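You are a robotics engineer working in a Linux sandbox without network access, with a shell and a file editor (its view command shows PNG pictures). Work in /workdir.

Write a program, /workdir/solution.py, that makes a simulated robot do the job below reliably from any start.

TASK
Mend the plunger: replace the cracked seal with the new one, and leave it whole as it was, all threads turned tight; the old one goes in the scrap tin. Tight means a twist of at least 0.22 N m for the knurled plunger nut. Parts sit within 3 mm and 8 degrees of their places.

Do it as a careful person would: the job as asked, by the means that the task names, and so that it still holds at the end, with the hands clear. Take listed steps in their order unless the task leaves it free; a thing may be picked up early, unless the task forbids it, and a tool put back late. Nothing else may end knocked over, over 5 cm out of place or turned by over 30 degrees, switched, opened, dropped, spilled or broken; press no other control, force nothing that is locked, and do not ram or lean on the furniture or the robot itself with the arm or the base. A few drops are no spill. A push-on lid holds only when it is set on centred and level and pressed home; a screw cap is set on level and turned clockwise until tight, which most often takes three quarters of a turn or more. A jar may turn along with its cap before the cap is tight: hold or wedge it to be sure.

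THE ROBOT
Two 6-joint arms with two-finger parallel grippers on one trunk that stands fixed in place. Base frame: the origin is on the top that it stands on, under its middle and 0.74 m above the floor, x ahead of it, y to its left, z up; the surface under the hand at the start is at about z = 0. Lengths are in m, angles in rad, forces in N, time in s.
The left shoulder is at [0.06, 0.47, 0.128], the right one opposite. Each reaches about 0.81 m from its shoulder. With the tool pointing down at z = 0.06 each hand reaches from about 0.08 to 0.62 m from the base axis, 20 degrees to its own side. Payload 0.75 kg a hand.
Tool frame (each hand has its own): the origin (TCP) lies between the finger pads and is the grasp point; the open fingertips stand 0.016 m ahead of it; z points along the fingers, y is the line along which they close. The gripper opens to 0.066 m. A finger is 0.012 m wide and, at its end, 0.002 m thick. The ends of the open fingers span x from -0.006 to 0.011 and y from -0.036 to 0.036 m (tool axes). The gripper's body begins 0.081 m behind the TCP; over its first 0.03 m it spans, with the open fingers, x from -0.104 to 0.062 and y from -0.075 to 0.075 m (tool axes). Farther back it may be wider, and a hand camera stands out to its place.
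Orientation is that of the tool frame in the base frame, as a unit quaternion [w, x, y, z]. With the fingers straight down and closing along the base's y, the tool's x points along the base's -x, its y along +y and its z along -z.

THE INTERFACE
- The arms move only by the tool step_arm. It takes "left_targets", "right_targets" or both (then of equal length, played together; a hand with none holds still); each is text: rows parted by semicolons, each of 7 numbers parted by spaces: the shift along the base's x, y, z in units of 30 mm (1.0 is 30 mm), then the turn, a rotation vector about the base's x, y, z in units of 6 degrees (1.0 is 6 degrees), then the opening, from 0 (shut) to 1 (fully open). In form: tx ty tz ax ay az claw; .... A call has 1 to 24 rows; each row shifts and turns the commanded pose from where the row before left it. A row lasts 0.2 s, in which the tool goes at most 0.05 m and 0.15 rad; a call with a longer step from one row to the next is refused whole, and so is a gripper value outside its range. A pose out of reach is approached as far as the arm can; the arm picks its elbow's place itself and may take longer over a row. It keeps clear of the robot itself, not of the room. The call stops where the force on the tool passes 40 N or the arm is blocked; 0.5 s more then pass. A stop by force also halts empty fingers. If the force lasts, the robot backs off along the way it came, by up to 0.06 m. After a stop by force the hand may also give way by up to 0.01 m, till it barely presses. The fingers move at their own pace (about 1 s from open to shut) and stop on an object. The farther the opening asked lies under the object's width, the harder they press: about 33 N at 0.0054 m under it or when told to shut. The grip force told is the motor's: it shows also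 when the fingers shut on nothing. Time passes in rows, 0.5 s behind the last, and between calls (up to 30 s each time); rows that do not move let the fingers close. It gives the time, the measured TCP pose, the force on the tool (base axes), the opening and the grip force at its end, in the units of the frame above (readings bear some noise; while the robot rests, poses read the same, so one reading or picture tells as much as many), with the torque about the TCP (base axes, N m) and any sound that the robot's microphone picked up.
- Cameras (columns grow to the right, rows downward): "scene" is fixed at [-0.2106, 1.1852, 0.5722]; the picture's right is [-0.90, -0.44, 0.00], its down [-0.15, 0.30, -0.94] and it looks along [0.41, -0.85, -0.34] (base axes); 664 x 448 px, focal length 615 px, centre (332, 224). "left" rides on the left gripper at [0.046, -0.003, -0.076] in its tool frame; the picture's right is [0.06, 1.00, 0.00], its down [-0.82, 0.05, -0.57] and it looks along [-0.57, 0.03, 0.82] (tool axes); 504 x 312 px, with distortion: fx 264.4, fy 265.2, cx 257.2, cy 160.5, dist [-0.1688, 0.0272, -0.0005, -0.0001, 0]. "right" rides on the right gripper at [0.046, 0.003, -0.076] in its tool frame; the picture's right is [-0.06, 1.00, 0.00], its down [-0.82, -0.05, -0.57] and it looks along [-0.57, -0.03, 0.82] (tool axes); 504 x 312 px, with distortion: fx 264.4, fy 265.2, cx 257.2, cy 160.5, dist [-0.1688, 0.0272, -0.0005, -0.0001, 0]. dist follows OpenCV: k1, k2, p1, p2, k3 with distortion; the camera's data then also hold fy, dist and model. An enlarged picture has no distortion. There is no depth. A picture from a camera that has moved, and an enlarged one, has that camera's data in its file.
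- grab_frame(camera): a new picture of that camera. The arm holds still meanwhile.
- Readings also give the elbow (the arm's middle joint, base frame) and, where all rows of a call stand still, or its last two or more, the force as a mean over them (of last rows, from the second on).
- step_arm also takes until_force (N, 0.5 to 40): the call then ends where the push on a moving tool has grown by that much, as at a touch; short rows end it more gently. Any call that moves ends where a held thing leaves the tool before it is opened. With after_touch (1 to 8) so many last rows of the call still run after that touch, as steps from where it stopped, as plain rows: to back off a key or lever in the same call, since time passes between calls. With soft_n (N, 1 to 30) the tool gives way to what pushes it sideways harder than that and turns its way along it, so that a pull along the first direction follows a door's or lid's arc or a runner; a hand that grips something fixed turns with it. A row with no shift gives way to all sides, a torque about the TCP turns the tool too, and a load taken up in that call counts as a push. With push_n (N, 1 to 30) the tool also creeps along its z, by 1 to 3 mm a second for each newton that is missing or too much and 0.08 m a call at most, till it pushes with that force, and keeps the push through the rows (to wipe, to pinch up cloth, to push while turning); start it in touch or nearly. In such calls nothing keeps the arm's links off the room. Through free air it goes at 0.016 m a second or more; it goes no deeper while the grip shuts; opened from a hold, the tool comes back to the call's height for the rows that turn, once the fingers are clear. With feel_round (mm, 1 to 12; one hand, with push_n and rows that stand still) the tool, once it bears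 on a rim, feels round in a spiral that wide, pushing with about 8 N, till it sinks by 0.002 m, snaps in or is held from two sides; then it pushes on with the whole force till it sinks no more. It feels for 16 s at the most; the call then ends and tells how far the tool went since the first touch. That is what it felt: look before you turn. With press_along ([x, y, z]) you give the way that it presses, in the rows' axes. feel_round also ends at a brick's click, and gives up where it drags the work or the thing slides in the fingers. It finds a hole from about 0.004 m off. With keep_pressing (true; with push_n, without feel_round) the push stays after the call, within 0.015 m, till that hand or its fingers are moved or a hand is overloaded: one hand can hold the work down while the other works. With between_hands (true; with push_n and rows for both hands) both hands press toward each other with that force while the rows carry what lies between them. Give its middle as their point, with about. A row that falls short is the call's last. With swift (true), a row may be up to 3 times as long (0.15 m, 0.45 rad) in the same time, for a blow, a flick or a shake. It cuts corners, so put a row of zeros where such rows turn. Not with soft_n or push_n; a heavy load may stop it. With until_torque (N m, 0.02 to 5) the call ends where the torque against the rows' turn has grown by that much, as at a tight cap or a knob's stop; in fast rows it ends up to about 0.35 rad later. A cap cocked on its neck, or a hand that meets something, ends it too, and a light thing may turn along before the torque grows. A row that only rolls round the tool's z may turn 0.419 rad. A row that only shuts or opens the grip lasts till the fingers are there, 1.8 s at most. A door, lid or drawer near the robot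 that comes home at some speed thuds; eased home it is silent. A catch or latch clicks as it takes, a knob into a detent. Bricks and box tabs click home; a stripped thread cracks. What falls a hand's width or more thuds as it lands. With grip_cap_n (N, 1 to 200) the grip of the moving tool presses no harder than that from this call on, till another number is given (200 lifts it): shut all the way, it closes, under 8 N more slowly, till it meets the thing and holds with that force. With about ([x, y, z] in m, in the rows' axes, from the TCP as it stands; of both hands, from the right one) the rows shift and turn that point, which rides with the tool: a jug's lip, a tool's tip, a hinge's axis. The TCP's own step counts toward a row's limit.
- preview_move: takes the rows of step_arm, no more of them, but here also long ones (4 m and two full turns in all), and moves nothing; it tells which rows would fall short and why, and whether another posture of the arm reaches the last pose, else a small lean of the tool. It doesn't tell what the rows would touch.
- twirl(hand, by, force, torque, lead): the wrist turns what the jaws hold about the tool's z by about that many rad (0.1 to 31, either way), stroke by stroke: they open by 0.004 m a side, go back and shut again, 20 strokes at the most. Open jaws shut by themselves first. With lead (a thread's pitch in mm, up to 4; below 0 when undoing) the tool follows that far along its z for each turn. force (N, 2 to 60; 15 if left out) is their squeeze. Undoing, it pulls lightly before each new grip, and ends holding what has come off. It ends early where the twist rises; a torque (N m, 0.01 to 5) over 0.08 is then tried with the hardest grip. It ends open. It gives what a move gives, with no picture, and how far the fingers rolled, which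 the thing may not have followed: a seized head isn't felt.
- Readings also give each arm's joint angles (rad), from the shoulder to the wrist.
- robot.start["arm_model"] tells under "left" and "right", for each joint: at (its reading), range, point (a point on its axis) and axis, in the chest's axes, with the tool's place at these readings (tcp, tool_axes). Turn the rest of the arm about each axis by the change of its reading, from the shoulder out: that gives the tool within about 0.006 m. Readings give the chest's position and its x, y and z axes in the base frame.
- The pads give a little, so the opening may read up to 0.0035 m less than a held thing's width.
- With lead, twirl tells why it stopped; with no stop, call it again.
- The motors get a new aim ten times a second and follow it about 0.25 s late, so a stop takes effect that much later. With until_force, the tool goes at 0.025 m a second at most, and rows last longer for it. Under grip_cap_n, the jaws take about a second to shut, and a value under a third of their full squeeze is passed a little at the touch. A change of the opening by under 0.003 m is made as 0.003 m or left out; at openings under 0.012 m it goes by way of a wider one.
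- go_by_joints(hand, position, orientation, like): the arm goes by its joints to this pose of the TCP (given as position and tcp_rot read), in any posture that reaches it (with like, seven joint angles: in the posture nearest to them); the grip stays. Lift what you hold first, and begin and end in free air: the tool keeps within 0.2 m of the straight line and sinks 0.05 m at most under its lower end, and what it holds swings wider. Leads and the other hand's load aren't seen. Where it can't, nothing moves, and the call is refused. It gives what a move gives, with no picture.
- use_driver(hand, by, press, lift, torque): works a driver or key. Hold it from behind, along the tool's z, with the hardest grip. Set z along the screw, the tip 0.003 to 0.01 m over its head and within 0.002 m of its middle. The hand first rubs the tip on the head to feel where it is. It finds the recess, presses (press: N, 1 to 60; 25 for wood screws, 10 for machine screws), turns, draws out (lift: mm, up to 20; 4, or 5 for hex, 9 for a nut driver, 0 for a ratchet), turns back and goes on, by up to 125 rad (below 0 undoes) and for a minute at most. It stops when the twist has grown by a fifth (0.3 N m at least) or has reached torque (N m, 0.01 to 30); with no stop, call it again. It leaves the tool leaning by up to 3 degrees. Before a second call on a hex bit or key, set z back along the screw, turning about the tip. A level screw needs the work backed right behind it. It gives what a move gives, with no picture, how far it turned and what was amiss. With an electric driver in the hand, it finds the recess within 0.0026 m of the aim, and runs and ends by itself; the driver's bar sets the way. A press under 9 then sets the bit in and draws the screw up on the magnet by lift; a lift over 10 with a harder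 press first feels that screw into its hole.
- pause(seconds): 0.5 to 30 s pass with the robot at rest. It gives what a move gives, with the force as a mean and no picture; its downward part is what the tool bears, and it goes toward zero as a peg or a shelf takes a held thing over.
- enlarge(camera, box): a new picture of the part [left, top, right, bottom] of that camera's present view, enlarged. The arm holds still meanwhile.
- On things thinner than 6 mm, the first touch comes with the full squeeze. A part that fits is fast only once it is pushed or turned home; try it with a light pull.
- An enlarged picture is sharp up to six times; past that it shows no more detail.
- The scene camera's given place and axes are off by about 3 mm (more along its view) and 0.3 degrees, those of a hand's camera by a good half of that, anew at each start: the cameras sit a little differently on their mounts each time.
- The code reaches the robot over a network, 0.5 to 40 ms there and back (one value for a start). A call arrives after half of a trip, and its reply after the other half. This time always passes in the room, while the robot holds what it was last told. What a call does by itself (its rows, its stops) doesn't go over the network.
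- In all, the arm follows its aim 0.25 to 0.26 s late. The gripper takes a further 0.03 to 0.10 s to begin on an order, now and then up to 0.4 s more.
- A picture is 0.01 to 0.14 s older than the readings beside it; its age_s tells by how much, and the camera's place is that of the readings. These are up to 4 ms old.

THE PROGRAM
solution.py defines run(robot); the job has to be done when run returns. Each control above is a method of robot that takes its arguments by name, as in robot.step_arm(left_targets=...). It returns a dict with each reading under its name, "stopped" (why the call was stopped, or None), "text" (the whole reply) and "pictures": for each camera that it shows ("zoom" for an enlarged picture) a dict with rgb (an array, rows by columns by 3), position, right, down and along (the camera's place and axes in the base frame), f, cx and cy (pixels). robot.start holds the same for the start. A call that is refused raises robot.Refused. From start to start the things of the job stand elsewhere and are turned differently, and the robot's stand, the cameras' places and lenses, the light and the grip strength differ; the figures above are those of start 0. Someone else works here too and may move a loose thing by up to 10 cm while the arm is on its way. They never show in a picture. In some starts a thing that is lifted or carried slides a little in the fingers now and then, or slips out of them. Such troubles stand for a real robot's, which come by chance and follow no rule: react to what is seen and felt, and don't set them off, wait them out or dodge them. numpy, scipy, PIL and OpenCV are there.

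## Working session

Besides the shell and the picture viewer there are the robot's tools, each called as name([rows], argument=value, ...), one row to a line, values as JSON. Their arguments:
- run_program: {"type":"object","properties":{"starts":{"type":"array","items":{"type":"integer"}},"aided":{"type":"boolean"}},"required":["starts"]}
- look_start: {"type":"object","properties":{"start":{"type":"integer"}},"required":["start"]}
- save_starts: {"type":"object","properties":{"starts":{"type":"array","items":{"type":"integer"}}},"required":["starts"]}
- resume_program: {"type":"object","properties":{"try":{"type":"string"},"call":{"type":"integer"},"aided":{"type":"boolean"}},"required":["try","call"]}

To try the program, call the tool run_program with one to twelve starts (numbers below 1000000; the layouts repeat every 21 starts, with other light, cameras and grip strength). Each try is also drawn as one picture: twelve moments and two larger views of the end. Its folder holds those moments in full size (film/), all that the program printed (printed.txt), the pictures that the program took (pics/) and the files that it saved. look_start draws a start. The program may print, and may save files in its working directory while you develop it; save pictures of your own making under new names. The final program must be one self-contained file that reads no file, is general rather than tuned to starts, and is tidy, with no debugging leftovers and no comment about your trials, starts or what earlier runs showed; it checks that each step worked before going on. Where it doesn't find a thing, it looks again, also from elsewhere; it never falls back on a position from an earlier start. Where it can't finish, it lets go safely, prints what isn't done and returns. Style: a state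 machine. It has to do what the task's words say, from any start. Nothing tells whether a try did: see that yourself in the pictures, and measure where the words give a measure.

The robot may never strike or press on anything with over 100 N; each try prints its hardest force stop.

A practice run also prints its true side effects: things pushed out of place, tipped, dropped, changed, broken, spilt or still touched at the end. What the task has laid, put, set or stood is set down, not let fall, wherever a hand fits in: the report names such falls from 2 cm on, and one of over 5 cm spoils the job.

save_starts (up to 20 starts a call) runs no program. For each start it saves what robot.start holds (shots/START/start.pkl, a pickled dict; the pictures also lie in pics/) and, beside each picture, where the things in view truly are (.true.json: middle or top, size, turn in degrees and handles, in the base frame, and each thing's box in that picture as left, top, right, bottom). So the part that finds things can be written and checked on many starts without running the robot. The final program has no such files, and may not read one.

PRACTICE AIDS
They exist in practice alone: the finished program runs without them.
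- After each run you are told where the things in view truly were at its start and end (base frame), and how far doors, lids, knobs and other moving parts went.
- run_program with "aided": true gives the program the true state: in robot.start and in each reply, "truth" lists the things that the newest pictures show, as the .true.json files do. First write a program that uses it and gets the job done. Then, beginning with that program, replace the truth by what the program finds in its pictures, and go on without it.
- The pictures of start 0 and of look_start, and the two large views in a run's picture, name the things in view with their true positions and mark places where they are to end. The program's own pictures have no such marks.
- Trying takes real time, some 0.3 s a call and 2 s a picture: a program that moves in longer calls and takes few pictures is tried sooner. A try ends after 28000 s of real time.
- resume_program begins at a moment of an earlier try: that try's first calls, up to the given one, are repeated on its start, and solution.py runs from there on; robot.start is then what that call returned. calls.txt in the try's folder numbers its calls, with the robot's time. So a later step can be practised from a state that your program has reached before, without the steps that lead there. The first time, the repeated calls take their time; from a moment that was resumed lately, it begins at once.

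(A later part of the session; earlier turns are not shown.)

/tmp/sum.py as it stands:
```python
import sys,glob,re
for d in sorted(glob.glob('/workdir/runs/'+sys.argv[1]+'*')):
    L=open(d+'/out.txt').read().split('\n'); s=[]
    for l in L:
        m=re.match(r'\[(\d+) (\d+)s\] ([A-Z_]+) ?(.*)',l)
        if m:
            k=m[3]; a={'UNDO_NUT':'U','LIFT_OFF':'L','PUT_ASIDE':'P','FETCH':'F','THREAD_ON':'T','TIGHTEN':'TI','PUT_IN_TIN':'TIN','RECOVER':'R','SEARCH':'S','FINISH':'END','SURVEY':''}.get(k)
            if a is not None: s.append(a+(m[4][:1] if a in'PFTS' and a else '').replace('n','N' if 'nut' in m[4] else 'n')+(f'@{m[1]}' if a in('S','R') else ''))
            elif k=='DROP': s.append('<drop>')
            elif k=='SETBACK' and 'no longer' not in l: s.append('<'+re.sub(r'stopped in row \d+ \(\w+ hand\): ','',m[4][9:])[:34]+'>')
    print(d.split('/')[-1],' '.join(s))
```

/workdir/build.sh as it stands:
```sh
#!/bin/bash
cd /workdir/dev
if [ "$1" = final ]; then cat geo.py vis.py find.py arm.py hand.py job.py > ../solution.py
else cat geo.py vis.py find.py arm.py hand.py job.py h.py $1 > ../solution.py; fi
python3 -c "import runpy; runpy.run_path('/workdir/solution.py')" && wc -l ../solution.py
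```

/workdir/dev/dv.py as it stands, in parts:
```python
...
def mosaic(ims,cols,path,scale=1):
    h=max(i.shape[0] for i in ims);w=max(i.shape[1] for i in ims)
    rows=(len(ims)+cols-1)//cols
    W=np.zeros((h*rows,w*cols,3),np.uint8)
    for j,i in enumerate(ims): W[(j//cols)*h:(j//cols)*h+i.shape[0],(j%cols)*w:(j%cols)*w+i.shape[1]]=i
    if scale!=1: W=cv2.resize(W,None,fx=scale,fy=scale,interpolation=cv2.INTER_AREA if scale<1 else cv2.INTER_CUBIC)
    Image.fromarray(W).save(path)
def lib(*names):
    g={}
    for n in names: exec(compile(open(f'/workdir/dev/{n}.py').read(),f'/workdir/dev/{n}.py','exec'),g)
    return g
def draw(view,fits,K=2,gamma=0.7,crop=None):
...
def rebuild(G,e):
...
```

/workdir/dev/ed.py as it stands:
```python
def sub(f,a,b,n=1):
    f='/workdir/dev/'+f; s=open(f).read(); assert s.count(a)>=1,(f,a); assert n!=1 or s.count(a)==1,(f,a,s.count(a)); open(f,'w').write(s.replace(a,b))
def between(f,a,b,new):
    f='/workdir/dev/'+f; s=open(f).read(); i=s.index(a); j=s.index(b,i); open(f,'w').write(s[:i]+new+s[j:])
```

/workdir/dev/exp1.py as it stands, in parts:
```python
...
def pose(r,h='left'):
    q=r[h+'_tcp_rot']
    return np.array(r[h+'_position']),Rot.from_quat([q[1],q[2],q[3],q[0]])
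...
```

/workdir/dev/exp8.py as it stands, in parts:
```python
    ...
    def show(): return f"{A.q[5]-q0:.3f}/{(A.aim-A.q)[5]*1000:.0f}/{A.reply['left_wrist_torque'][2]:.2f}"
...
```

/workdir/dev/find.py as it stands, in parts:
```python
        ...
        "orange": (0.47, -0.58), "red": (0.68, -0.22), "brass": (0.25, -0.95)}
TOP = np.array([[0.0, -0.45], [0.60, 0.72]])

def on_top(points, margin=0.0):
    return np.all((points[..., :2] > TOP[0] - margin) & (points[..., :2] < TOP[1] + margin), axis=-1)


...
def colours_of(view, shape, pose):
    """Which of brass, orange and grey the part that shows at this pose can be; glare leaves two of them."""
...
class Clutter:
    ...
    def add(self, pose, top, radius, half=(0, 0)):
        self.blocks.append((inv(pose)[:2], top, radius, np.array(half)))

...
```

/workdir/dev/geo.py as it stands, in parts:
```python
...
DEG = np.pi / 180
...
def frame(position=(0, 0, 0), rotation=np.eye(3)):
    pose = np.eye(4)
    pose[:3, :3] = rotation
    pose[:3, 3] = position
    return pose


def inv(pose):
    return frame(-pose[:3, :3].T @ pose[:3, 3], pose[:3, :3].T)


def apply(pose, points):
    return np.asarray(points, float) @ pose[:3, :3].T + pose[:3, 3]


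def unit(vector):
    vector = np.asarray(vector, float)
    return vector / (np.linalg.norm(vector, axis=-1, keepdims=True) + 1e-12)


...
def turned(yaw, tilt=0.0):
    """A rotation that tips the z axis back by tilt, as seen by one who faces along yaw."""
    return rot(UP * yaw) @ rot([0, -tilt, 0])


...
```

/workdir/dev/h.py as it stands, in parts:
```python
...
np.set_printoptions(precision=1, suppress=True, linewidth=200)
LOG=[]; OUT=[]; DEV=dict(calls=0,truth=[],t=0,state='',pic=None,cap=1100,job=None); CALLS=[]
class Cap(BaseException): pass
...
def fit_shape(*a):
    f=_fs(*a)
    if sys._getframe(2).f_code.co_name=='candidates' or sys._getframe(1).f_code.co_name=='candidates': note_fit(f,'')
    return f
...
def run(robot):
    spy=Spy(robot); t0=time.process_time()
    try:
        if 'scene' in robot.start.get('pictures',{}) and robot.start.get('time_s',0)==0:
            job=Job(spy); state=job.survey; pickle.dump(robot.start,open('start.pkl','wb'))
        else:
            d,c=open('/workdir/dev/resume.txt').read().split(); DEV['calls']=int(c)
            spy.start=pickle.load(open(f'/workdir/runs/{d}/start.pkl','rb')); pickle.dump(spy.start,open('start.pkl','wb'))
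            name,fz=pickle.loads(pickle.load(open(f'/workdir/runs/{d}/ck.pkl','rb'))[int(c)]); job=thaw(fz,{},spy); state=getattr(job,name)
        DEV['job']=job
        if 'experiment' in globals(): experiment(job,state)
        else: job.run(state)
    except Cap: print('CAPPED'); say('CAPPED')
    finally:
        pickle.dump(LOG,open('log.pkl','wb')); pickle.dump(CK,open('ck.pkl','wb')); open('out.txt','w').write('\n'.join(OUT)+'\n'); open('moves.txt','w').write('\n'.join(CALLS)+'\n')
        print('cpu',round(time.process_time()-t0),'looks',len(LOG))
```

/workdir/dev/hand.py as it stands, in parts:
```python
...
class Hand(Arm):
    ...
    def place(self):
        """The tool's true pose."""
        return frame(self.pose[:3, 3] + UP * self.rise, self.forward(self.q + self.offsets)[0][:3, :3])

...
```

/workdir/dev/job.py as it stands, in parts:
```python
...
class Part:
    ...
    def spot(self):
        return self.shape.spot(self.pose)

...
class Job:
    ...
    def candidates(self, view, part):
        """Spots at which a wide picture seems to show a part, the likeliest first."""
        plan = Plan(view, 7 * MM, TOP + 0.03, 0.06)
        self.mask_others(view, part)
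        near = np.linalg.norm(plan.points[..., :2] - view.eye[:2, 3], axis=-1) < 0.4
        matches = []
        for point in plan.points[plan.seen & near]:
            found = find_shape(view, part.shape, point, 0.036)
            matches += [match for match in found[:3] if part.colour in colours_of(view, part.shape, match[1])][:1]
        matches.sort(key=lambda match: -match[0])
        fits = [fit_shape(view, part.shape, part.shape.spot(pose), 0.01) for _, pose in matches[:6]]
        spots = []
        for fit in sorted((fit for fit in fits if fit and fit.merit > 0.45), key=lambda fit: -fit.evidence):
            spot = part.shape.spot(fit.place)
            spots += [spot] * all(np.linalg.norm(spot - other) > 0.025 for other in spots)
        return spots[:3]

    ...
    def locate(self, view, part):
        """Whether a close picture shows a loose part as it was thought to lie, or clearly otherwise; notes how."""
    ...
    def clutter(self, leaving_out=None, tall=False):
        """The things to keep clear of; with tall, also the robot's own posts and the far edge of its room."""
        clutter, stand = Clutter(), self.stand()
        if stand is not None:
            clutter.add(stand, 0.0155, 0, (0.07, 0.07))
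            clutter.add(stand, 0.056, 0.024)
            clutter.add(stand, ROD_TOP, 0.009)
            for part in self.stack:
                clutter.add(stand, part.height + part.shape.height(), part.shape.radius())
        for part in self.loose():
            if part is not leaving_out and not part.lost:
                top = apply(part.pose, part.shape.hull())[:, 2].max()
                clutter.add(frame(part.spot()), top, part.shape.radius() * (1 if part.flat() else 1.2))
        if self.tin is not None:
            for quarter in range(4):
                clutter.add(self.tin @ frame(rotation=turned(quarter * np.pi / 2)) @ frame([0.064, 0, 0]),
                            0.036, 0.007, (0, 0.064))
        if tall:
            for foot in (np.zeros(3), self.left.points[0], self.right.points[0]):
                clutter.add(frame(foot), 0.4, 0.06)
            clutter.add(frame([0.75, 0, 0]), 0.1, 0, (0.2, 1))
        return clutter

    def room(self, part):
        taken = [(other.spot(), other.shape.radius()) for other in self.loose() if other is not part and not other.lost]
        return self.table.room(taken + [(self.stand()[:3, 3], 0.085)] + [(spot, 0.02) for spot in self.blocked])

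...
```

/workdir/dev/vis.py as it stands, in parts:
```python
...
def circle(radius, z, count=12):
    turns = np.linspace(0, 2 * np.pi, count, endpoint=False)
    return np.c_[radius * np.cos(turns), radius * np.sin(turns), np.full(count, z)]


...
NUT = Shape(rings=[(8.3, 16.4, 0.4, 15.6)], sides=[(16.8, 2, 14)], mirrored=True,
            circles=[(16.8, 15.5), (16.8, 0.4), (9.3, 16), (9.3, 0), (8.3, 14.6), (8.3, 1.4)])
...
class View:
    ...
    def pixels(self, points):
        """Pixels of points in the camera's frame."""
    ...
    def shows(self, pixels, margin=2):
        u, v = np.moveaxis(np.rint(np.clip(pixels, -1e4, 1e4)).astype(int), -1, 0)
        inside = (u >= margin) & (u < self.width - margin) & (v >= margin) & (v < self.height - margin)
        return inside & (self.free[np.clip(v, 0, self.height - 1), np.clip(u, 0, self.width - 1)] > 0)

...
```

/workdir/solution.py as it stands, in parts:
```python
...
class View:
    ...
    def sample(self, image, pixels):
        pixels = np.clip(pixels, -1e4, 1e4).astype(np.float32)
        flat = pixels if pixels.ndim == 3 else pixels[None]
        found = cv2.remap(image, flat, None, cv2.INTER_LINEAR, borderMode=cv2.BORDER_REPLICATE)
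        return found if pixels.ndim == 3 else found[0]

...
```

run_program(starts=[11,17,0,3,12,20], aided=true)

```text
start 11: the program ran to its end; ended at 1103 s after 593 calls; force stops 0; side effects: none; picture: runs/030_start11/film.png
truly, at the start (base frame, m): plunger stand middle [0.389, 0.151, 0.065], turned -128.0 degrees; seal middle [0.337, 0.481, 0.017], turned -147.0 degrees; brass spacer middle [0.389, 0.151, 0.073], turned -128.0 degrees; seal middle [0.389, 0.151, 0.094], turned -128.0 degrees; brass follower middle [0.389, 0.151, 0.102], turned -128.0 degrees; knurled plunger nut middle [0.389, 0.151, 0.123], turned -128.0 degrees; cracked seal middle [0.389, 0.151, 0.064], turned -128.0 degrees; scrap tin top [0.384, -0.037, 0.004], turned -95.0 degrees; scrap tin middle [0.384, -0.037, 0.018], turned -95.0 degrees; plunger parts board middle [0.333, 0.44, 0.008], turned -90.0 degrees; plunger leaflet middle [0.619, 0.168, 0.133], turned -90.0 degrees
truly, at the end (base frame, m): plunger stand middle [0.389, 0.151, 0.065], turned -128.0 degrees; seal middle [0.389, 0.151, 0.064], turned -120.0 degrees; brass spacer middle [0.39, 0.151, 0.073], turned -142.0 degrees; seal middle [0.389, 0.15, 0.094], turned -146.0 degrees; brass follower middle [0.39, 0.15, 0.103], turned -121.0 degrees; knurled plunger nut middle [0.508, 0.222, 0.017], turned -18.0 degrees; cracked seal middle [0.206, -0.007, 0.008], turned -156.0 degrees; scrap tin top [0.384, -0.037, 0.004], turned -95.0 degrees; plunger parts board middle [0.333, 0.44, 0.008], turned -90.0 degrees; brown shorts middle [0.311, -0.432, 0.032], its own corners (two of the hem, then the upper outer ends) [[0.268, -0.393, 0.001], [0.288, -0.5, 0.001], [0.316, -0.511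, 0.023], [0.225, -0.4, 0.001]], the middle of its top edge [0.324, -0.512, 0.051], 21% lying open; plunger leaflet middle [0.619, 0.168, 0.133], turned -90.0 degrees; scrap tin middle [0.384, -0.037, 0.018], turned -95.0 degrees
truly, parts that move: jar sealer switch turns from 0 (shut) to 50 (open) degrees: -0 at the start, -0 to -0 on the way, -0 at the end
plan {'nut', 'follower'}
Setback in undo_nut: the nut does not show on the rod
Setback in thread_on: dropped by the harness
Setback in thread_on: dropped by the harness
Setback in search: the nut is not to be seen within reach
CAPPED
cpu 271 looks 167

start 17: the program ran to its end; ended at 725 s after 584 calls; force stops 0; side effects: none; picture: runs/030_start17/film.png
truly, at the start (base frame, m): plunger stand middle [0.402, 0.124, 0.065], turned -75.0 degrees; seal middle [0.329, 0.393, 0.017], turned 80.0 degrees; brass spacer middle [0.402, 0.124, 0.073], turned -75.0 degrees; seal middle [0.402, 0.124, 0.094], turned -75.0 degrees; brass follower middle [0.402, 0.124, 0.102], turned -75.0 degrees; knurled plunger nut middle [0.402, 0.124, 0.123], turned -75.0 degrees; cracked seal middle [0.402, 0.124, 0.064], turned -75.0 degrees; scrap tin top [0.399, -0.09, 0.004], turned -58.0 degrees; scrap tin middle [0.399, -0.09, 0.018], turned -58.0 degrees; plunger parts board middle [0.334, 0.436, 0.008], turned -90.0 degrees; plunger leaflet middle [0.617, 0.087, 0.133], turned -91.0 degrees
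truly, at the end (base frame, m): plunger stand middle [0.402, 0.124, 0.065], turned -75.0 degrees; seal middle [0.402, 0.124, 0.064], turned 93.0 degrees; brass spacer middle [0.402, 0.124, 0.073], turned -90.0 degrees; seal middle [0.402, 0.124, 0.094], turned -91.0 degrees; brass follower middle [0.402, 0.124, 0.102], turned 60.0 degrees; knurled plunger nut middle [0.402, 0.124, 0.123], turned 70.0 degrees; cracked seal middle [0.402, -0.089, 0.012], turned -59.0 degrees; scrap tin top [0.399, -0.09, 0.004], turned -58.0 degrees; plunger parts board middle [0.334, 0.436, 0.008], turned -90.0 degrees; brown shorts middle [0.311, -0.482, 0.032], its own corners (two of the hem, then the upper outer ends) [[0.268, -0.443, 0.001], [0.288, -0.55, 0.001], [0.316, -0.561, 0.023], [0.225, -0.45, 0.001]], the middle of its top edge [0.325, -0.562, 0.051], 21% lying open; scrap tin middle [0.399, -0.09, 0.018], turned -58.0 degrees; filter bowl middle [0.321, 0.485, -0.162], turned -90.0 degrees
plan {'nut', 'follower'}
Setback in thread_on: dropped by the harness
Setback in thread_on: dropped by the harness
Done: the new seal is in, the nut is tight and the cracked seal lies in the tin.
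cpu 116 looks 112

start 0: the program ran to its end; ended at 648 s after 544 calls; force stops 0; side effects: none; picture: runs/030_start0/film.png
truly, at the start (base frame, m): plunger stand middle [0.397, 0.114, 0.065], turned -64.0 degrees; seal middle [0.325, 0.449, 0.017], turned 119.0 degrees; brass spacer middle [0.397, 0.114, 0.073], turned -64.0 degrees; seal middle [0.397, 0.114, 0.094], turned -64.0 degrees; brass follower middle [0.397, 0.114, 0.102], turned -64.0 degrees; knurled plunger nut middle [0.397, 0.114, 0.123], turned -64.0 degrees; cracked seal middle [0.397, 0.114, 0.064], turned -64.0 degrees; scrap tin top [0.381, -0.098, 0.004], turned -115.0 degrees; scrap tin middle [0.381, -0.098, 0.018], turned -115.0 degrees; plunger parts board middle [0.333, 0.39, 0.008], turned -90.0 degrees; plunger leaflet middle [0.621, 0.088, 0.133], turned -90.0 degrees
truly, at the end (base frame, m): plunger stand middle [0.397, 0.114, 0.065], turned -64.0 degrees; seal middle [0.397, 0.113, 0.064], turned 136.0 degrees; brass spacer middle [0.397, 0.114, 0.073], turned -78.0 degrees; seal middle [0.397, 0.113, 0.094], turned 122.0 degrees; brass follower middle [0.397, 0.113, 0.102], turned -64.0 degrees; knurled plunger nut middle [0.397, 0.114, 0.123], turned 24.0 degrees; cracked seal middle [0.38, -0.099, 0.012], turned -35.0 degrees; scrap tin top [0.381, -0.098, 0.004], turned -115.0 degrees; plunger parts board middle [0.333, 0.39, 0.008], turned -90.0 degrees; brown shorts middle [0.311, -0.482, 0.032], its own corners (two of the hem, then the upper outer ends) [[0.268, -0.443, 0.001], [0.288, -0.55, 0.001], [0.316, -0.561, 0.023], [0.225, -0.45, 0.001]], the middle of its top edge [0.325, -0.562, 0.051], 21% lying open; scrap tin middle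 [0.381, -0.098, 0.018], turned -115.0 degrees
truly, parts that move: jar sealer switch turns from 0 (shut) to 50 (open) degrees: -0 at the start, -0 to -0 on the way, -0 at the end
plan {'upper seal', 'nut'}
Setback in thread_on: dropped by the harness
Setback in thread_on: dropped by the harness
Done: the new seal is in, the nut is tight and the cracked seal lies in the tin.
cpu 68 looks 94

start 3: the program ran to its end; ended at 894 s after 750 calls; force stops 0; side effects: none; picture: runs/030_start3/film.png
truly, at the start (base frame, m): plunger stand middle [0.403, 0.125, 0.065], turned -84.0 degrees; seal middle [0.389, 0.424, 0.017], turned 136.0 degrees; brass spacer middle [0.403, 0.125, 0.073], turned -84.0 degrees; seal middle [0.403, 0.125, 0.094], turned -84.0 degrees; brass follower middle [0.403, 0.125, 0.102], turned -84.0 degrees; knurled plunger nut middle [0.403, 0.125, 0.123], turned -84.0 degrees; cracked seal middle [0.403, 0.125, 0.064], turned -84.0 degrees; scrap tin top [0.355, -0.09, 0.004], turned -96.0 degrees; scrap tin middle [0.355, -0.09, 0.018], turned -96.0 degrees; plunger parts board middle [0.333, 0.39, 0.008], turned -90.0 degrees; plunger leaflet middle [0.615, 0.129, 0.133], turned -91.0 degrees
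truly, at the end (base frame, m): plunger stand middle [0.403, 0.125, 0.065], turned -85.0 degrees; seal middle [0.403, 0.125, 0.064], turned 156.0 degrees; brass spacer middle [0.403, 0.125, 0.073], turned -95.0 degrees; seal middle [0.403, 0.125, 0.094], turned -101.0 degrees; brass follower middle [0.403, 0.124, 0.102], turned -118.0 degrees; knurled plunger nut middle [0.403, 0.125, 0.123], turned 61.0 degrees; cracked seal middle [0.356, -0.092, 0.012], turned -56.0 degrees; scrap tin top [0.355, -0.09, 0.004], turned -96.0 degrees; plunger parts board middle [0.333, 0.39, 0.008], turned -90.0 degrees; brown shorts middle [0.311, -0.482, 0.032], its own corners (two of the hem, then the upper outer ends) [[0.268, -0.443, 0.001], [0.288, -0.55, 0.001], [0.316, -0.561, 0.023], [0.225, -0.45, 0.001]], the middle of its top edge [0.325, -0.562, 0.051], 21% lying open; scrap tin middle [0.355, -0.09, 0.018], turned -96.0 degrees
plan {'nut', 'follower'}
Setback in thread_on: stopped in row 5 (left hand): the held thing left the tool; the commanded pose is now the measured one
Setback in thread_on: dropped by the harness
Setback in lift_off: the fingers missed the follower
Setback in thread_on: dropped by the harness
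Setback in undo_nut: the nut does not show on the rod
Setback in put_aside: stopped in row 1 (left hand): the held thing left the tool; the commanded pose is now the measured one
Setback in thread_on: the nut is upside down
Done: the new seal is in, the nut is tight and the cracked seal lies in the tin.
cpu 83 looks 134

start 12: the program ran to its end; ended at 640 s after 556 calls; force stops 0; side effects: none; picture: runs/030_start12/film.png
truly, at the start (base frame, m): plunger stand middle [0.381, 0.123, 0.065], turned -97.0 degrees; seal middle [0.367, 0.441, 0.017], turned -112.0 degrees; brass spacer middle [0.381, 0.123, 0.073], turned -97.0 degrees; seal middle [0.381, 0.123, 0.094], turned -97.0 degrees; brass follower middle [0.381, 0.123, 0.102], turned -97.0 degrees; knurled plunger nut middle [0.381, 0.123, 0.123], turned -97.0 degrees; cracked seal middle [0.381, 0.123, 0.064], turned -97.0 degrees; scrap tin top [0.353, -0.104, 0.004], turned -84.0 degrees; scrap tin middle [0.353, -0.104, 0.018], turned -84.0 degrees; plunger parts board middle [0.333, 0.39, 0.008], turned -90.0 degrees; plunger leaflet middle [0.617, 0.125, 0.133], turned -89.0 degrees
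truly, at the end (base frame, m): plunger stand middle [0.381, 0.123, 0.065], turned -98.0 degrees; seal middle [0.381, 0.122, 0.064], turned -96.0 degrees; brass spacer middle [0.38, 0.123, 0.073], turned -112.0 degrees; seal middle [0.38, 0.123, 0.094], turned -97.0 degrees; brass follower middle [0.381, 0.122, 0.102], turned -114.0 degrees; knurled plunger nut middle [0.381, 0.123, 0.123], turned 1.0 degrees; cracked seal middle [0.351, -0.102, 0.012], turned -69.0 degrees; scrap tin top [0.353, -0.104, 0.004], turned -84.0 degrees; plunger parts board middle [0.333, 0.39, 0.008], turned -90.0 degrees; brown shorts middle [0.311, -0.482, 0.032], its own corners (two of the hem, then the upper outer ends) [[0.268, -0.443, 0.001], [0.288, -0.55, 0.001], [0.316, -0.561, 0.023], [0.225, -0.45, 0.001]], the middle of its top edge [0.325, -0.562, 0.051], 21% lying open; scrap tin middle [0.353, -0.104, 0.018], turned -84.0 degrees
plan {'upper seal', 'nut'}
Setback in thread_on: dropped by the harness
Setback in thread_on: dropped by the harness
Done: the new seal is in, the nut is tight and the cracked seal lies in the tin.
cpu 59 looks 96

start 20: the program ran to its end; ended at 628 s after 480 calls; force stops 0; side effects: none; picture: runs/030_start20/film.png
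truly, at the start (base frame, m): plunger stand middle [0.409, 0.186, 0.065], turned -106.0 degrees; seal middle [0.443, 0.551, 0.017], turned -164.0 degrees; brass spacer middle [0.409, 0.186, 0.073], turned -106.0 degrees; seal middle [0.409, 0.186, 0.094], turned -106.0 degrees; brass follower middle [0.409, 0.186, 0.102], turned -106.0 degrees; knurled plunger nut middle [0.409, 0.186, 0.123], turned -106.0 degrees; cracked seal middle [0.409, 0.186, 0.064], turned -106.0 degrees; scrap tin top [0.332, 0.006, 0.004], turned -101.0 degrees; brown shorts middle [0.311, -0.382, 0.032], its own corners (two of the hem, then the upper outer ends) [[0.268, -0.343, 0.001], [0.288, -0.45, 0.001], [0.316, -0.461, 0.023], [0.225, -0.35, 0.001]], the middle of its top edge [0.324, -0.462, 0.051], 21% lying open; scrap tin middle [0.332, 0.006, 0.018], turned -101.0 degrees; plunger leaflet middle [0.613, 0.22, 0.133], turned -90.0 degrees; plunger parts board middle [0.333, 0.517, 0.008], turned -90.0 degrees
truly, at the end (base frame, m): plunger stand middle [0.409, 0.186, 0.065], turned -106.0 degrees; seal middle [0.409, 0.186, 0.064], turned -25.0 degrees; brass spacer middle [0.41, 0.186, 0.073], turned -137.0 degrees; seal middle [0.409, 0.186, 0.094], turned -108.0 degrees; brass follower middle [0.409, 0.186, 0.102], turned -122.0 degrees; knurled plunger nut middle [0.409, 0.186, 0.123], turned -22.0 degrees; cracked seal middle [0.332, 0.008, 0.012], turned -164.0 degrees; scrap tin top [0.332, 0.006, 0.004], turned -101.0 degrees; plunger parts board middle [0.333, 0.517, 0.008], turned -90.0 degrees; brown shorts middle [0.311, -0.382, 0.032], its own corners (two of the hem, then the upper outer ends) [[0.268, -0.343, 0.001], [0.288, -0.45, 0.001], [0.316,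 -0.461, 0.023], [0.225, -0.35, 0.001]], the middle of its top edge [0.324, -0.462, 0.051], 21% lying open; plunger leaflet middle [0.613, 0.22, 0.133], turned -90.0 degrees; scrap tin middle [0.332, 0.006, 0.018], turned -101.0 degrees
plan {'new seal', 'nut'}
Setback in thread_on: dropped by the harness
Setback in thread_on: dropped by the harness
Done: the new seal is in, the nut is tight and the cracked seal lies in the tin.
cpu 89 looks 91
```

```bash
cd /workdir && python3 /tmp/sum.py 030 | cut -c1-330; grep -B4 -A8 "SETBACK Setback('the nut does not show" runs/030_start11/out.txt | cut -c1-150; grep -E "identify nut True|locate nut|plan_grip" runs/030_start11/out.txt | awk '{c=substr($1,2)+0; if(c>300) print}' | head -14 | cut -c1-140;  grep -E "candidates nut" runs/030_start11/out.txt | head -4 | cut -c1-150
```

```text
030_start0  Sn@5 U PN L Pf L Pu L Ps L Pc Fn Tn Fs Ts Fu Tu <drop> <dropped by the harness')> R@248 Su@256 Fu Pu Fu Tu Ff Tf FN TN <drop> <dropped by the harness')> R@353 SN@361 FN PN FN TN TI Fc TIN END
030_start11  Sn@5 U <the nut does not show on the rod')> R@27 U PN L Pf L Pu L Ps L Pc Fn Tn Fs Ts Fu Tu Ff Tf <drop> <dropped by the harness')> R@281 L Tf Pf Ff Tf FN TN <drop> <dropped by the harness')> R@380 SN@388 <the nut is not to be seen within r> R@509 SN@515
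030_start12  Sn@5 U PN L Pf L Pu L Ps L Pc Fn Tn Fs Ts Fu Tu <drop> <dropped by the harness')> R@243 L Tu Pu Fu Tu Ff Tf FN TN <drop> <dropped by the harness')> R@355 SN@363 FN PN FN TN TI Fc TIN END
030_start17  Sn@5 U PN L Pf L Pu L Ps L Pc Fn Tn Fs Ts Fu Tu Ff Tf <drop> <dropped by the harness')> R@260 Sf@267 Ff Pf Ff Tf FN TN <drop> <dropped by the harness')> R@360 SN@368 FN PN FN TN TI Fc Sc@563 Fc TIN END
030_start20  Sn@3 U PN L Pf L Pu L Ps L Pc Fn Tn <drop> <dropped by the harness')> R@175 Sn@183 Fn Tn Fs Ts Fu Tu Ff Tf FN TN <drop> <dropped by the harness')> R@295 SN@303 FN TN TI Fc Sc@458 Fc TIN END
030_start3  Sn@5 U PN L Pf L Pu L Ps L Pc Fn Tn Fs Ts <the held thing left the tool; the > R@196 Ss@202 Fs Ts Fu Tu Ff Tf <drop> <dropped by the harness')> R@278 L <the fingers missed the follower')> R@297 L Tf Pf Ff Tf FN TN <drop> <dropped by the harness')> R@411 U <the nut does not show on the rod')> R@424 U PN <the held thin
[22 37s]    settle [-1.7  1.   2.1] -> [ 0.3 -0.1  1.1] 6
[23 39s]    take nut [ 1.   0.  12.5] p0 0.0322 33.0
[24 42s]    roll 2.79 T -0.02 [386.7 151.4 127.9]
[27 46s]    sight False s0.61/339 [385.8 150.1] rise -0.6 [-2.1  0.9 -0.2]  stand[389, 151, 65]
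[27 46s] SETBACK Setback('the nut does not show on the rod')
[27 46s] RECOVER nut
[35 59s]    sight True s0.86/369 [387.6 151.1] rise -2.0 [-2.6  0.5 -0.2]  stand[389, 151, 65]
[35 59s]    on_rod nut True [ -0.2   0.2 117.3] s0.78/147
[35 59s] UNDO_NUT nut
[37 60s]    sight True s0.81/386 [387.6 150.6] rise -2.4 [-2.6  0.6 -0.2]  stand[389, 151, 65]
[40 63s]    sight True s0.77/389 [388.1 149. ] rise -2.0 [-2.1  0.5 -0.2]  stand[389, 151, 65]
[40 63s]    on_rod nut True [  0.3  -0.1 117.5] s0.79/147
[45 68s]    settle [-1.5 -1.1 -1.4] -> [0.2 0.7 0.1] 4
[354 428s]    locate nut True [202.9 186.2  -0.3] t0/-15 m0.69 er nut[206, 187, 8]
[393 471s]    identify nut True [581.8   1.7   9.8] [597.5  -9.2  -3.5] t96/-39 m0.61
[393 471s]    plan_grip left None
[405 506s]    identify nut True [586.1 197.5  15.3] [588.5 195.7  10.6] t21/52 m0.78
[405 506s]    plan_grip left None
[414 531s]    identify nut True [575.8 210.4   6.3] [580.  207.8  -3.7] t31/25 m0.67
[414 531s]    plan_grip left None
[437 606s]    identify nut True [580.1 229.4  13.5] [580.6 229.9  13.2] t20/-22 m0.88
[437 606s]    plan_grip left None
[522 886s]    identify nut True [580.9 206.9  15.5] [580.7 207.2  13.8] t23/40 m0.82
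[522 886s]    plan_grip left None
[535 920s]    identify nut True [577.6 241.9  15.7] [579.1 243.2  13.3] t27/-39 m0.75
[535 920s]    plan_grip left None
[538 928s]    identify nut True [582.2   2.    9.8] [598.8  -9.7  -3.2] t96/-37 m0.59
[390 466s]    candidates nut [] er nut[508, 222, 17]t90/-18.0
[392 471s]    candidates nut ['[581.8   1.7   9.8]'] er nut[508, 222, 17]t90/-18.0
[395 478s]    candidates nut [] er nut[508, 222, 17]t90/-18.0
[397 485s]    candidates nut ['[577.8 202.6  12. ]'] er nut[508, 222, 17]t90/-18.0
```

```bash
cd /workdir && cat > /tmp/t_s.py <<'EOF'
import sys; sys.path.insert(0,'/workdir/dev')
from dv import *
G=lib('geo','vis','find','arm','hand','job'); globals().update({k:v for k,v in G.items() if not k.startswith('__')})
L=[e for e in pickle.load(open('/workdir/runs/030_start11/log.pkl','rb')) if 'pic' in e]
ims=[]
for e in L:
    c=int(e['tag'].split()[-1])
    if 'cands' not in e or not 385<c<470: continue
    v=rebuild(G,e); P=np.array([.508,.222,.017]); l=apply(inv(v.eye),P); u=v.pixels(l)
    if not (l[2]>0 and v.shows(u,8)): continue
    f=fit_shape(v,NUT,P*[1,1,0],.015)
    print(c,e['hand'],'dist %.2f'%np.linalg.norm(l),'face %.2f'%abs(turned(-18*DEG)[:,0]@unit(P-v.eye[:3,3])),f and (round(f.merit,2),f.count,NUT.spot(f.place)*1000,f.place[:3,2]),[(x*1000).round() for x in e['cands']])
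    u=np.clip(u.astype(int),[60,40],[v.width-60,v.height-40])
    if len(ims)<8: ims.append(draw(v,[f] if f else [],3,crop=(u[0]-60,u[1]-40,u[0]+60,u[1]+40)))
e=[e for e in L if e['tag'].endswith(' 27')][0]; im=cv2.imdecode(e['pic']['jpg'],1).copy()
for p,ok in zip(e['fits'][0]['px'],e['fits'][0]['found']): cv2.circle(im,(int(p[0]),int(p[1])),1,(0,255,0) if ok else (255,0,0),-1)
ims.append(cv2.resize(im,(360,240)))
mosaic(ims,3,'/tmp/show.png')
EOF
python3 /tmp/t_s.py; grep -h " sight " runs/02[7-9]*/out.txt runs/030*/out.txt | sed 's/.* s\([0-9.]*\)\/.*/\1/' | sort -n | head -12 | tr '\n' ' '
```

```text
390 left dist 0.38 face 0.72 (np.float64(0.39), 74, array([513.47, 223.37,  13.35]), array([ 0.48, -0.87, -0.09])) []
395 left dist 0.47 face 0.82 (np.float64(0.29), 162, array([496.74, 232.41,  12.35]), array([ 0.91, -0.41, -0.03])) []
397 left dist 0.31 face 0.39 (np.float64(0.36), 129, array([494.89, 234.88,  11.57]), array([-0.23, -0.97,  0.08])) [array([578., 203.,  12.])]
400 left dist 0.43 face 0.62 (np.float64(0.34), 139, array([496.25, 228.65,   1.72]), array([-0.26, -0.97,  0.03])) []
402 left dist 0.47 face 0.79 (np.float64(0.19), 159, array([519.57, 235.5 ,   0.62]), array([ 0.77, -0.63, -0.01])) []
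410 right dist 0.48 face 0.30 (np.float64(0.4), 159, array([501.76, 233.68,   0.7 ]), array([-0.23, -0.97, -0.05])) []
413 left dist 0.28 face 0.26 (np.float64(0.36), 164, array([499.69, 225.28,  -1.49]), array([0.05, 0.  , 1.  ])) [array([576., 210.,   6.])]
416 left dist 0.44 face 0.54 (np.float64(0.4), 136, array([497.83, 218.79,   1.08]), array([ 0.2 , -0.98, -0.01])) [array([589.,  22.,  15.]), array([385., 157.,  13.])]
425 left dist 0.50 face 0.78 (np.float64(0.37), 136, array([497.77, 231.37,   0.85]), array([-0.29, -0.96, -0.01])) []
429 left dist 0.48 face 0.60 (np.float64(0.35), 141, array([502.44, 229.94,  -0.25]), array([-0.56, -0.08,  0.83])) []
434 left dist 0.40 face 0.27 (np.float64(0.41), 158, array([506.65, 229.67,   1.87]), array([ 0.25, -0.97, -0.07])) []
436 left dist 0.29 face 0.31 (np.float64(0.44), 137, array([497.59, 218.55,  15.12]), array([-0.45, -0.88,  0.14])) [array([580., 229.,  14.])]
446 right dist 0.58 face 0.15 (np.float64(0.46), 159, array([495.95, 214.04,  11.26]), array([-0.29, -0.95, -0.12])) []
455 left dist 0.61 face 0.68 (np.float64(0.2), 138, array([500.63, 236.19,  12.29]), array([ 0.99, -0.11,  0.12])) []
0.56 0.60 0.61 0.63 0.65 0.66 0.68 0.68 0.68 0.69 0.70 0.70 
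```

View /tmp/show.png

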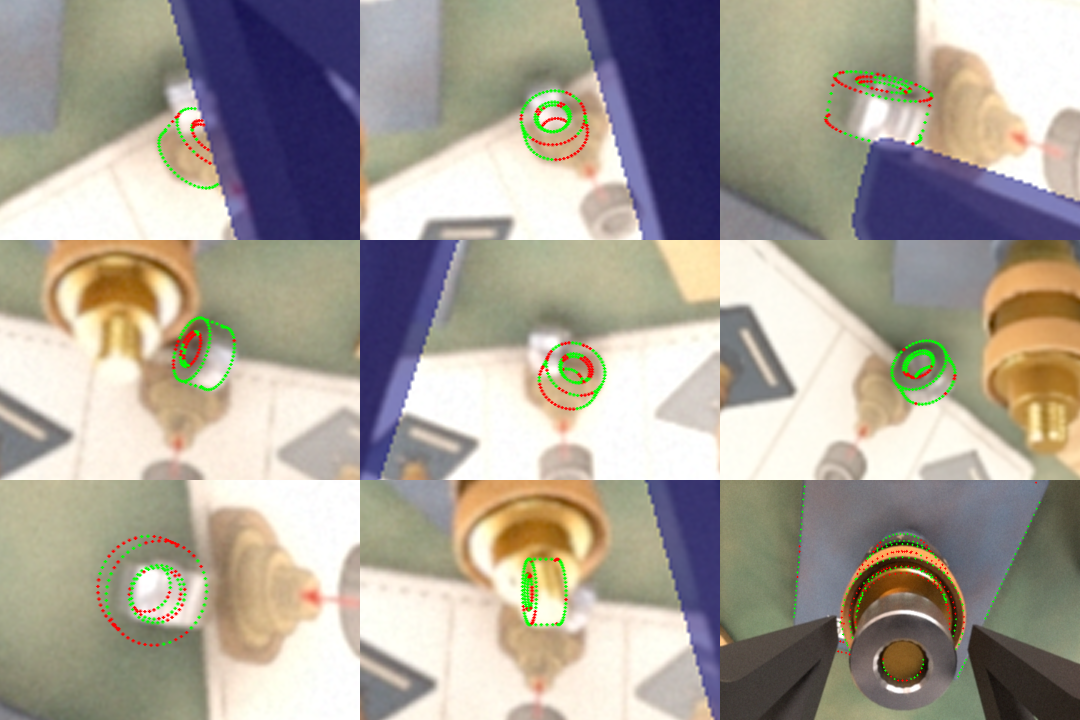

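```bash
cd /workdir/dev && cat > /tmp/e6.py <<'EOF'
import sys; sys.path.insert(0,'/workdir/dev')
from ed import *
sub('find.py','[0.60, 0.72]','[0.56, 0.72]')
sub('job.py','''        """Spots at which a wide picture seems to show a part, the likeliest first."""
''','''        """Spots at which a wide picture seems to show a part, the likeliest first; a second search asks less."""
''')
sub('job.py','''            matches += [match for match in found[:3] if part.colour in colours_of(view, part.shape, match[1])][:1]
''','''            matches += [(score, pose) for score, pose in found[:3]
                        if on_top(pose[:3, 3]) and part.colour in colours_of(view, part.shape, pose)][:1]
''')
sub('job.py','''        spots = []
        for fit in sorted((fit for fit in fits if fit and fit.merit > 0.45), key=lambda fit: -fit.evidence):
''','''        spots, least = [], 0.3 if part.searches else 0.45
        for fit in sorted((fit for fit in fits if fit and fit.merit > least), key=lambda fit: -fit.evidence):
''')
EOF
python3 /tmp/e6.py; grep -n "TOP\b" *.py | grep -v "ROD_TOP\|exp\|^x.py" | cut -c1-140; sed -i "s/cap=1100/cap=1500/" h.py; echo "030_start11 388" > resume.txt; cd /workdir; ./build.sh; sed -n '387,390p' runs/030_start11/calls.txt | cut -c1-100
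```

```text
find.py:7:TOP = np.array([[0.0, -0.45], [0.56, 0.72]])
find.py:11:    return np.all((points[..., :2] > TOP[0] - margin) & (points[..., :2] < TOP[1] + margin), axis=-1)
find.py:67:    plan = Plan(view, z, TOP, step)
find.py:140:        plan = Plan(view, 0.0, TOP, self.STEP)
job.py:492:        plan = Plan(view, 7 * MM, TOP + 0.03, 0.06)
1910 ../solution.py
387 463.4 s step_arm
388 463.5 s enlarge
389 466.1 s step_arm
390 466.1 s grab_frame
```

resume_program(try="030_start11", call=388, aided=true)

```text
start 11: the program crashed; ended at 466 s after 2 calls; force stops 0; side effects: none; picture: runs/031_start11/film.png
truly, at the start (base frame, m): plunger stand middle [0.389, 0.151, 0.065], turned -128.0 degrees; seal middle [0.337, 0.481, 0.017], turned -147.0 degrees; brass spacer middle [0.389, 0.151, 0.073], turned -128.0 degrees; seal middle [0.389, 0.151, 0.094], turned -128.0 degrees; brass follower middle [0.389, 0.151, 0.102], turned -128.0 degrees; knurled plunger nut middle [0.389, 0.151, 0.123], turned -128.0 degrees; cracked seal middle [0.389, 0.151, 0.064], turned -128.0 degrees; scrap tin top [0.384, -0.037, 0.004], turned -95.0 degrees; scrap tin middle [0.384, -0.037, 0.018], turned -95.0 degrees; plunger parts board middle [0.333, 0.44, 0.008], turned -90.0 degrees; plunger leaflet middle [0.619, 0.168, 0.133], turned -90.0 degrees
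truly, at the end (base frame, m): plunger stand middle [0.389, 0.151, 0.065], turned -128.0 degrees; seal middle [0.389, 0.151, 0.064], turned -120.0 degrees; brass spacer middle [0.39, 0.151, 0.073], turned -142.0 degrees; seal middle [0.389, 0.15, 0.094], turned -146.0 degrees; brass follower middle [0.39, 0.15, 0.103], turned -121.0 degrees; knurled plunger nut middle [0.508, 0.222, 0.017], turned -18.0 degrees; cracked seal middle [0.206, -0.007, 0.008], turned -156.0 degrees; scrap tin top [0.384, -0.037, 0.004], turned -95.0 degrees; brown shorts middle [0.311, -0.432, 0.032], its own corners (two of the hem, then the upper outer ends) [[0.268, -0.393, 0.001], [0.288, -0.5, 0.001], [0.316, -0.511, 0.023], [0.225, -0.4, 0.001]], the middle of its top edge [0.324, -0.512, 0.051], 21% lying open; plunger parts board middle [0.333, 0.44, 0.008], turned -90.0 degrees; plunger leaflet middle [0.619, 0.168, 0.133], turned -90.0 degrees; scrap tin middle [0.384, -0.037, 0.018], turned -95.0 degrees
cpu 0 looks 1
Traceback (most recent call last):
  File "solution.py", line 1906, in run
    else: job.run(state)
          ~~~~~~~^^^^^^^
  File "solution.py", line 1050, in run
    state = state()
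  File "solution.py", line 1891, in g
    try: return f(self)
                ~^^^^^^
  File "solution.py", line 1095, in search
    view = self.look(WIDE)
  File "solution.py", line 1338, in look
    self.table.note(view)
    ~~~~~~~~~~~~~~~^^^^^^
  File "solution.py", line 576, in note
    self.bare[plan.seen] = (plan.colours() == "table")[plan.seen]
    ~~~~~~~~~^^^^^^^^^^^
IndexError: boolean index did not match indexed array along axis 0; size of axis is 150 but size of corresponding boolean axis is 140
```

```bash
cd /workdir && sed -i "s/job=thaw(fz,{},spy); state=getattr(job,name)/job=thaw(fz,{},spy); state=getattr(job,name); job.table.bare=job.table.bare[:140]; job.table.points=job.table.points[:140]/" dev/h.py && ./build.sh
```

```text
1910 ../solution.py
```

resume_program(try="030_start11", call=388, aided=true)

```text
start 11: the program ran to its end; ended at 1505 s after 355 calls; force stops 0; side effects: none; picture: runs/032_start11/film.png
truly, at the start (base frame, m): plunger stand middle [0.389, 0.151, 0.065], turned -128.0 degrees; seal middle [0.337, 0.481, 0.017], turned -147.0 degrees; brass spacer middle [0.389, 0.151, 0.073], turned -128.0 degrees; seal middle [0.389, 0.151, 0.094], turned -128.0 degrees; brass follower middle [0.389, 0.151, 0.102], turned -128.0 degrees; knurled plunger nut middle [0.389, 0.151, 0.123], turned -128.0 degrees; cracked seal middle [0.389, 0.151, 0.064], turned -128.0 degrees; scrap tin top [0.384, -0.037, 0.004], turned -95.0 degrees; scrap tin middle [0.384, -0.037, 0.018], turned -95.0 degrees; plunger parts board middle [0.333, 0.44, 0.008], turned -90.0 degrees; plunger leaflet middle [0.619, 0.168, 0.133], turned -90.0 degrees
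truly, at the end (base frame, m): plunger stand middle [0.389, 0.151, 0.065], turned -128.0 degrees; seal middle [0.389, 0.151, 0.064], turned -120.0 degrees; brass spacer middle [0.39, 0.151, 0.073], turned -142.0 degrees; seal middle [0.389, 0.15, 0.094], turned -146.0 degrees; brass follower middle [0.39, 0.15, 0.103], turned -121.0 degrees; knurled plunger nut middle [0.508, 0.222, 0.017], turned -18.0 degrees; cracked seal middle [0.206, -0.007, 0.008], turned -156.0 degrees; scrap tin top [0.384, -0.037, 0.004], turned -95.0 degrees; plunger parts board middle [0.333, 0.44, 0.008], turned -90.0 degrees; brown shorts middle [0.311, -0.432, 0.032], its own corners (two of the hem, then the upper outer ends) [[0.268, -0.393, 0.001], [0.288, -0.5, 0.001], [0.316, -0.511, 0.023], [0.225, -0.4, 0.001]], the middle of its top edge [0.324, -0.512, 0.051], 21% lying open; scrap tin middle [0.384, -0.037, 0.018], turned -95.0 degrees
truly, parts that move: jar sealer switch turns from 0 (shut) to 50 (open) degrees: -0 at the start, -0 to -0 on the way, -0 at the end
Setback in search: the nut is not to be seen within reach
Setback in search: the nut is not to be seen within reach
CAPPED
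cpu 376 looks 180
```

```bash
cd /workdir && python3 /tmp/sum.py 032 | cut -c1-400; grep -E "identify nut True|locate nut|plan_grip|take " runs/032_start11/out.txt | head -14 | cut -c1-130
```

```text
032_start11 SN@388 <the nut is not to be seen within r> R@504 SN@510 <the nut is not to be seen within r> R@656 SN@662
[548 942s]    identify nut True [495.8 229.8   1.8] [498.3 230.2   1.5] t90/-106 m0.83
[548 942s]    plan_grip left None
[585 1043s]    identify nut True [495.1 231.8   2.1] [499.3 232.4   0.2] t90/-106 m0.73
[585 1043s]    plan_grip left None
[600 1088s]    identify nut True [514.7 245.5  11.7] [503.  233.   -1.3] t87/-106 m0.63
[600 1088s]    plan_grip left None
[679 1303s]    identify nut True [499.3 226.7  -0. ] [499.  226.3   2.1] t90/-106 m0.80
[679 1303s]    plan_grip left None
[686 1322s]    identify nut True [495.6 223.    9.8] [497.6 225.6   7.3] t93/-105 m0.76
[686 1322s]    plan_grip right None
[720 1423s]    identify nut True [494.7 230.9   1.7] [498.7 232.1   0.6] t90/-106 m0.74
[720 1423s]    plan_grip left None
```

```bash
cd /workdir/dev && cat > /tmp/e7.py <<'EOF'
import sys; sys.path.insert(0,'/workdir/dev')
from ed import *
sub('job.py','''            clutter.add(frame([0.75, 0, 0]), 0.1, 0, (0.2, 1))
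''','''            for beyond, top in ((0, 0.04), (0.025, 0.075), (0.05, 0.11)):
                clutter.add(frame([0.75 + beyond, 0, 0]), top, 0, (0.2, 1))
''')
sub('job.py',"also the robot's own posts and the far edge of its room.","also the robot's own posts and a slope along the far side.")
EOF
python3 /tmp/e7.py; echo "030_start11 515" > resume.txt; cd /workdir; ./build.sh
```

```text
1911 ../solution.py
```

resume_program(try="030_start11", call=515, aided=true)

```text
start 11: the program ran to its end; ended at 1113 s after 202 calls; force stops 0; side effects: none; picture: runs/033_start11/film.png
truly, at the start (base frame, m): plunger stand middle [0.389, 0.151, 0.065], turned -128.0 degrees; seal middle [0.337, 0.481, 0.017], turned -147.0 degrees; brass spacer middle [0.389, 0.151, 0.073], turned -128.0 degrees; seal middle [0.389, 0.151, 0.094], turned -128.0 degrees; brass follower middle [0.389, 0.151, 0.102], turned -128.0 degrees; knurled plunger nut middle [0.389, 0.151, 0.123], turned -128.0 degrees; cracked seal middle [0.389, 0.151, 0.064], turned -128.0 degrees; scrap tin top [0.384, -0.037, 0.004], turned -95.0 degrees; scrap tin middle [0.384, -0.037, 0.018], turned -95.0 degrees; plunger parts board middle [0.333, 0.44, 0.008], turned -90.0 degrees; plunger leaflet middle [0.619, 0.168, 0.133], turned -90.0 degrees
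truly, at the end (base frame, m): plunger stand middle [0.389, 0.151, 0.065], turned -128.0 degrees; seal middle [0.389, 0.151, 0.064], turned -121.0 degrees; brass spacer middle [0.389, 0.151, 0.073], turned -143.0 degrees; seal middle [0.389, 0.151, 0.094], turned -148.0 degrees; brass follower middle [0.389, 0.151, 0.102], turned -123.0 degrees; knurled plunger nut middle [0.389, 0.151, 0.123], turned 147.0 degrees; cracked seal middle [0.384, -0.036, 0.012], turned -115.0 degrees; scrap tin top [0.384, -0.037, 0.004], turned -95.0 degrees; plunger parts board middle [0.333, 0.44, 0.008], turned -90.0 degrees; brown shorts middle [0.311, -0.432, 0.032], its own corners (two of the hem, then the upper outer ends) [[0.268, -0.393, 0.001], [0.288, -0.5, 0.001], [0.316, -0.511, 0.023], [0.225, -0.4, 0.001]], the middle of its top edge [0.324, -0.512, 0.051], 21% lying open; scrap tin middle [0.384, -0.037, 0.018], turned -95.0 degrees; plunger leaflet middle [0.627, 0.166, 0.133], turned -91.0 degrees
truly, parts that move: jar sealer switch turns from 0 (shut) to 50 (open) degrees: -0 at the start, -0 to -0 on the way, -0 at the end
Done: the new seal is in, the nut is tight and the cracked seal lies in the tin.
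cpu 16 looks 26
```

```bash
cd /workdir && python3 /tmp/sum.py 033 | cut -c1-400; grep -E "identify nut True|locate nut|plan_grip|take " runs/033_start11/out.txt | head -10 | cut -c1-130
```

```text
033_start11 SN@515 FN PN FN TN TI Fc TIN END
[518 877s]    identify nut True [496.6 220.8  10.2] [503.1 232.4   1.7] t92/-106 m0.81
[518 877s]    plan_grip left [503.8 234.8  29.6] yaw 74 lean -0
[522 888s]    locate nut True [505.6 221.2   1.1] t91/-108 m0.63 er nut[508, 222, 17]t90/-18.0
[524 890s]    locate nut True [505.6 220.6   1.5] t91/-107 m0.67 er nut[508, 222, 17]t90/-18.0
[533 899s]    take nut [-3.3 -0.   8. ] p91 0.0325 33.1
[542 916s]    plan_grip left [230.5 202.7  26.5] yaw 62 lean -16
[546 926s]    locate nut True [225.9 177.2   2.6] t0/88 m0.83 er nut[227, 180, 8]
[548 928s]    locate nut True [224.7 180.3  -5.4] t21/-117 m0.73 er nut[227, 180, 8]
[550 930s]    locate nut True [224.8 181.   -6.5] t23/-111 m0.80 er nut[227, 180, 8]
[553 933s]    take nut [-0.5 -0.  16.7] p22 0.0325 33.3
```

```bash
cd /workdir && for s in 17 20; do grep -B3 -A5 "locate cracked seal False" runs/030_start$s/out.txt | cut -c1-140 | head -9; done; grep -c "locate.*False" runs/02[1478]*/out.txt | awk -F: '{s+=$2} END{print s, NR}'
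```

```text
[558 676s] FETCH cracked seal
[561 684s]    sight_tin True s0.92/123 [0.9 0.5] [396.6 -86.1] ap tin[399, -90, 18]
[561 684s]    find_stand right [400.8 129.2] s0.92/123 [2.2 1.6 0.1] 2.2  stand[402, 124, 65]
[563 687s]    locate cracked seal False [202.5  -6.    2.9] t0/43 m0.00 seal[402, 124, 64] seal[402, 124, 94] d seal[139, -22, 8]
[563 687s] SEARCH cracked seal
[565 694s]    candidates cracked seal ['[139.5 -22.8  -9.7]'] seal[402, 124, 64] seal[402, 124, 94] d seal[139, -22, 8]
[566 694s]    identify cracked seal True [139.5 -22.8  -9.7] [139.6 -16.1   1.7] t0/-67 m0.76
[568 702s]    locate cracked seal True [135.9 -14.4   4.3] t0/-13 m0.76 seal[402, 124, 64] seal[402, 124, 94] d seal[139, -22, 8]
[568 702s] FETCH cracked seal
[453 576s] FETCH cracked seal
[456 584s]    sight_tin True s1.00/160 [0.8 0.6] [322.5   7.3] ap tin[332, 6, 18]
[456 584s]    find_stand right [389.1 196.7] s1.00/160 [-0.1  0.3 -0. ] 0.3  stand[409, 186, 65]
[458 588s]    locate cracked seal False [166.5  -5.5   1.3] t0/-58 m0.00 seal[409, 186, 64] seal[409, 186, 94] d seal[175, 42, 8]
[458 588s] SEARCH cracked seal
[460 594s]    candidates cracked seal ['[159.4  38.8 -10.5]'] seal[409, 186, 64] seal[409, 186, 94] d seal[175, 42, 8]
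[461 594s]    identify cracked seal True [159.4  38.8 -10.5] [161.   47.4  -0. ] t0/-76 m0.74
[463 603s]    locate cracked seal True [174.1  44.5   2. ] t0/32 m0.76 seal[409, 186, 64] seal[409, 186, 94] d seal[175, 42, 8]
[465 606s]    locate cracked seal True [174.5  43.2   2.4] t0/80 m0.71 seal[409, 186, 64] seal[409, 186, 94] d seal[175, 42, 8]
11 22
```

```bash
cd /workdir && ./build.sh final && cp solution.py keep/sol_034_final.py && awk 'length>120{print FILENAME": "FNR": "length}' solution.py; python3 -m pyflakes solution.py 2>&1 | head -3; grep -n "open(\|pickle\|truth\|DEV" solution.py; python3 -c "
import random; random.seed(34)
used={int(d.split('start')[1]) for d in __import__('os').listdir('runs')}
L=list(range(21)); random.shuffle(L); L+=random.sample(range(21),3)
S=[21*random.randrange(100,47000)+l for l in L]; assert not used&set(S); print(S[:12]); print(S[12:])"
```

```text
1769 ../solution.py
python3.13: No module named pyflakes
[723033, 121004, 86360, 510231, 353345, 761743, 972288, 84313, 534357, 231592, 812440, 878347]
[428741, 403899, 527282, 434045, 294952, 285600, 625713, 738791, 248740, 837856, 182553, 790948]
```

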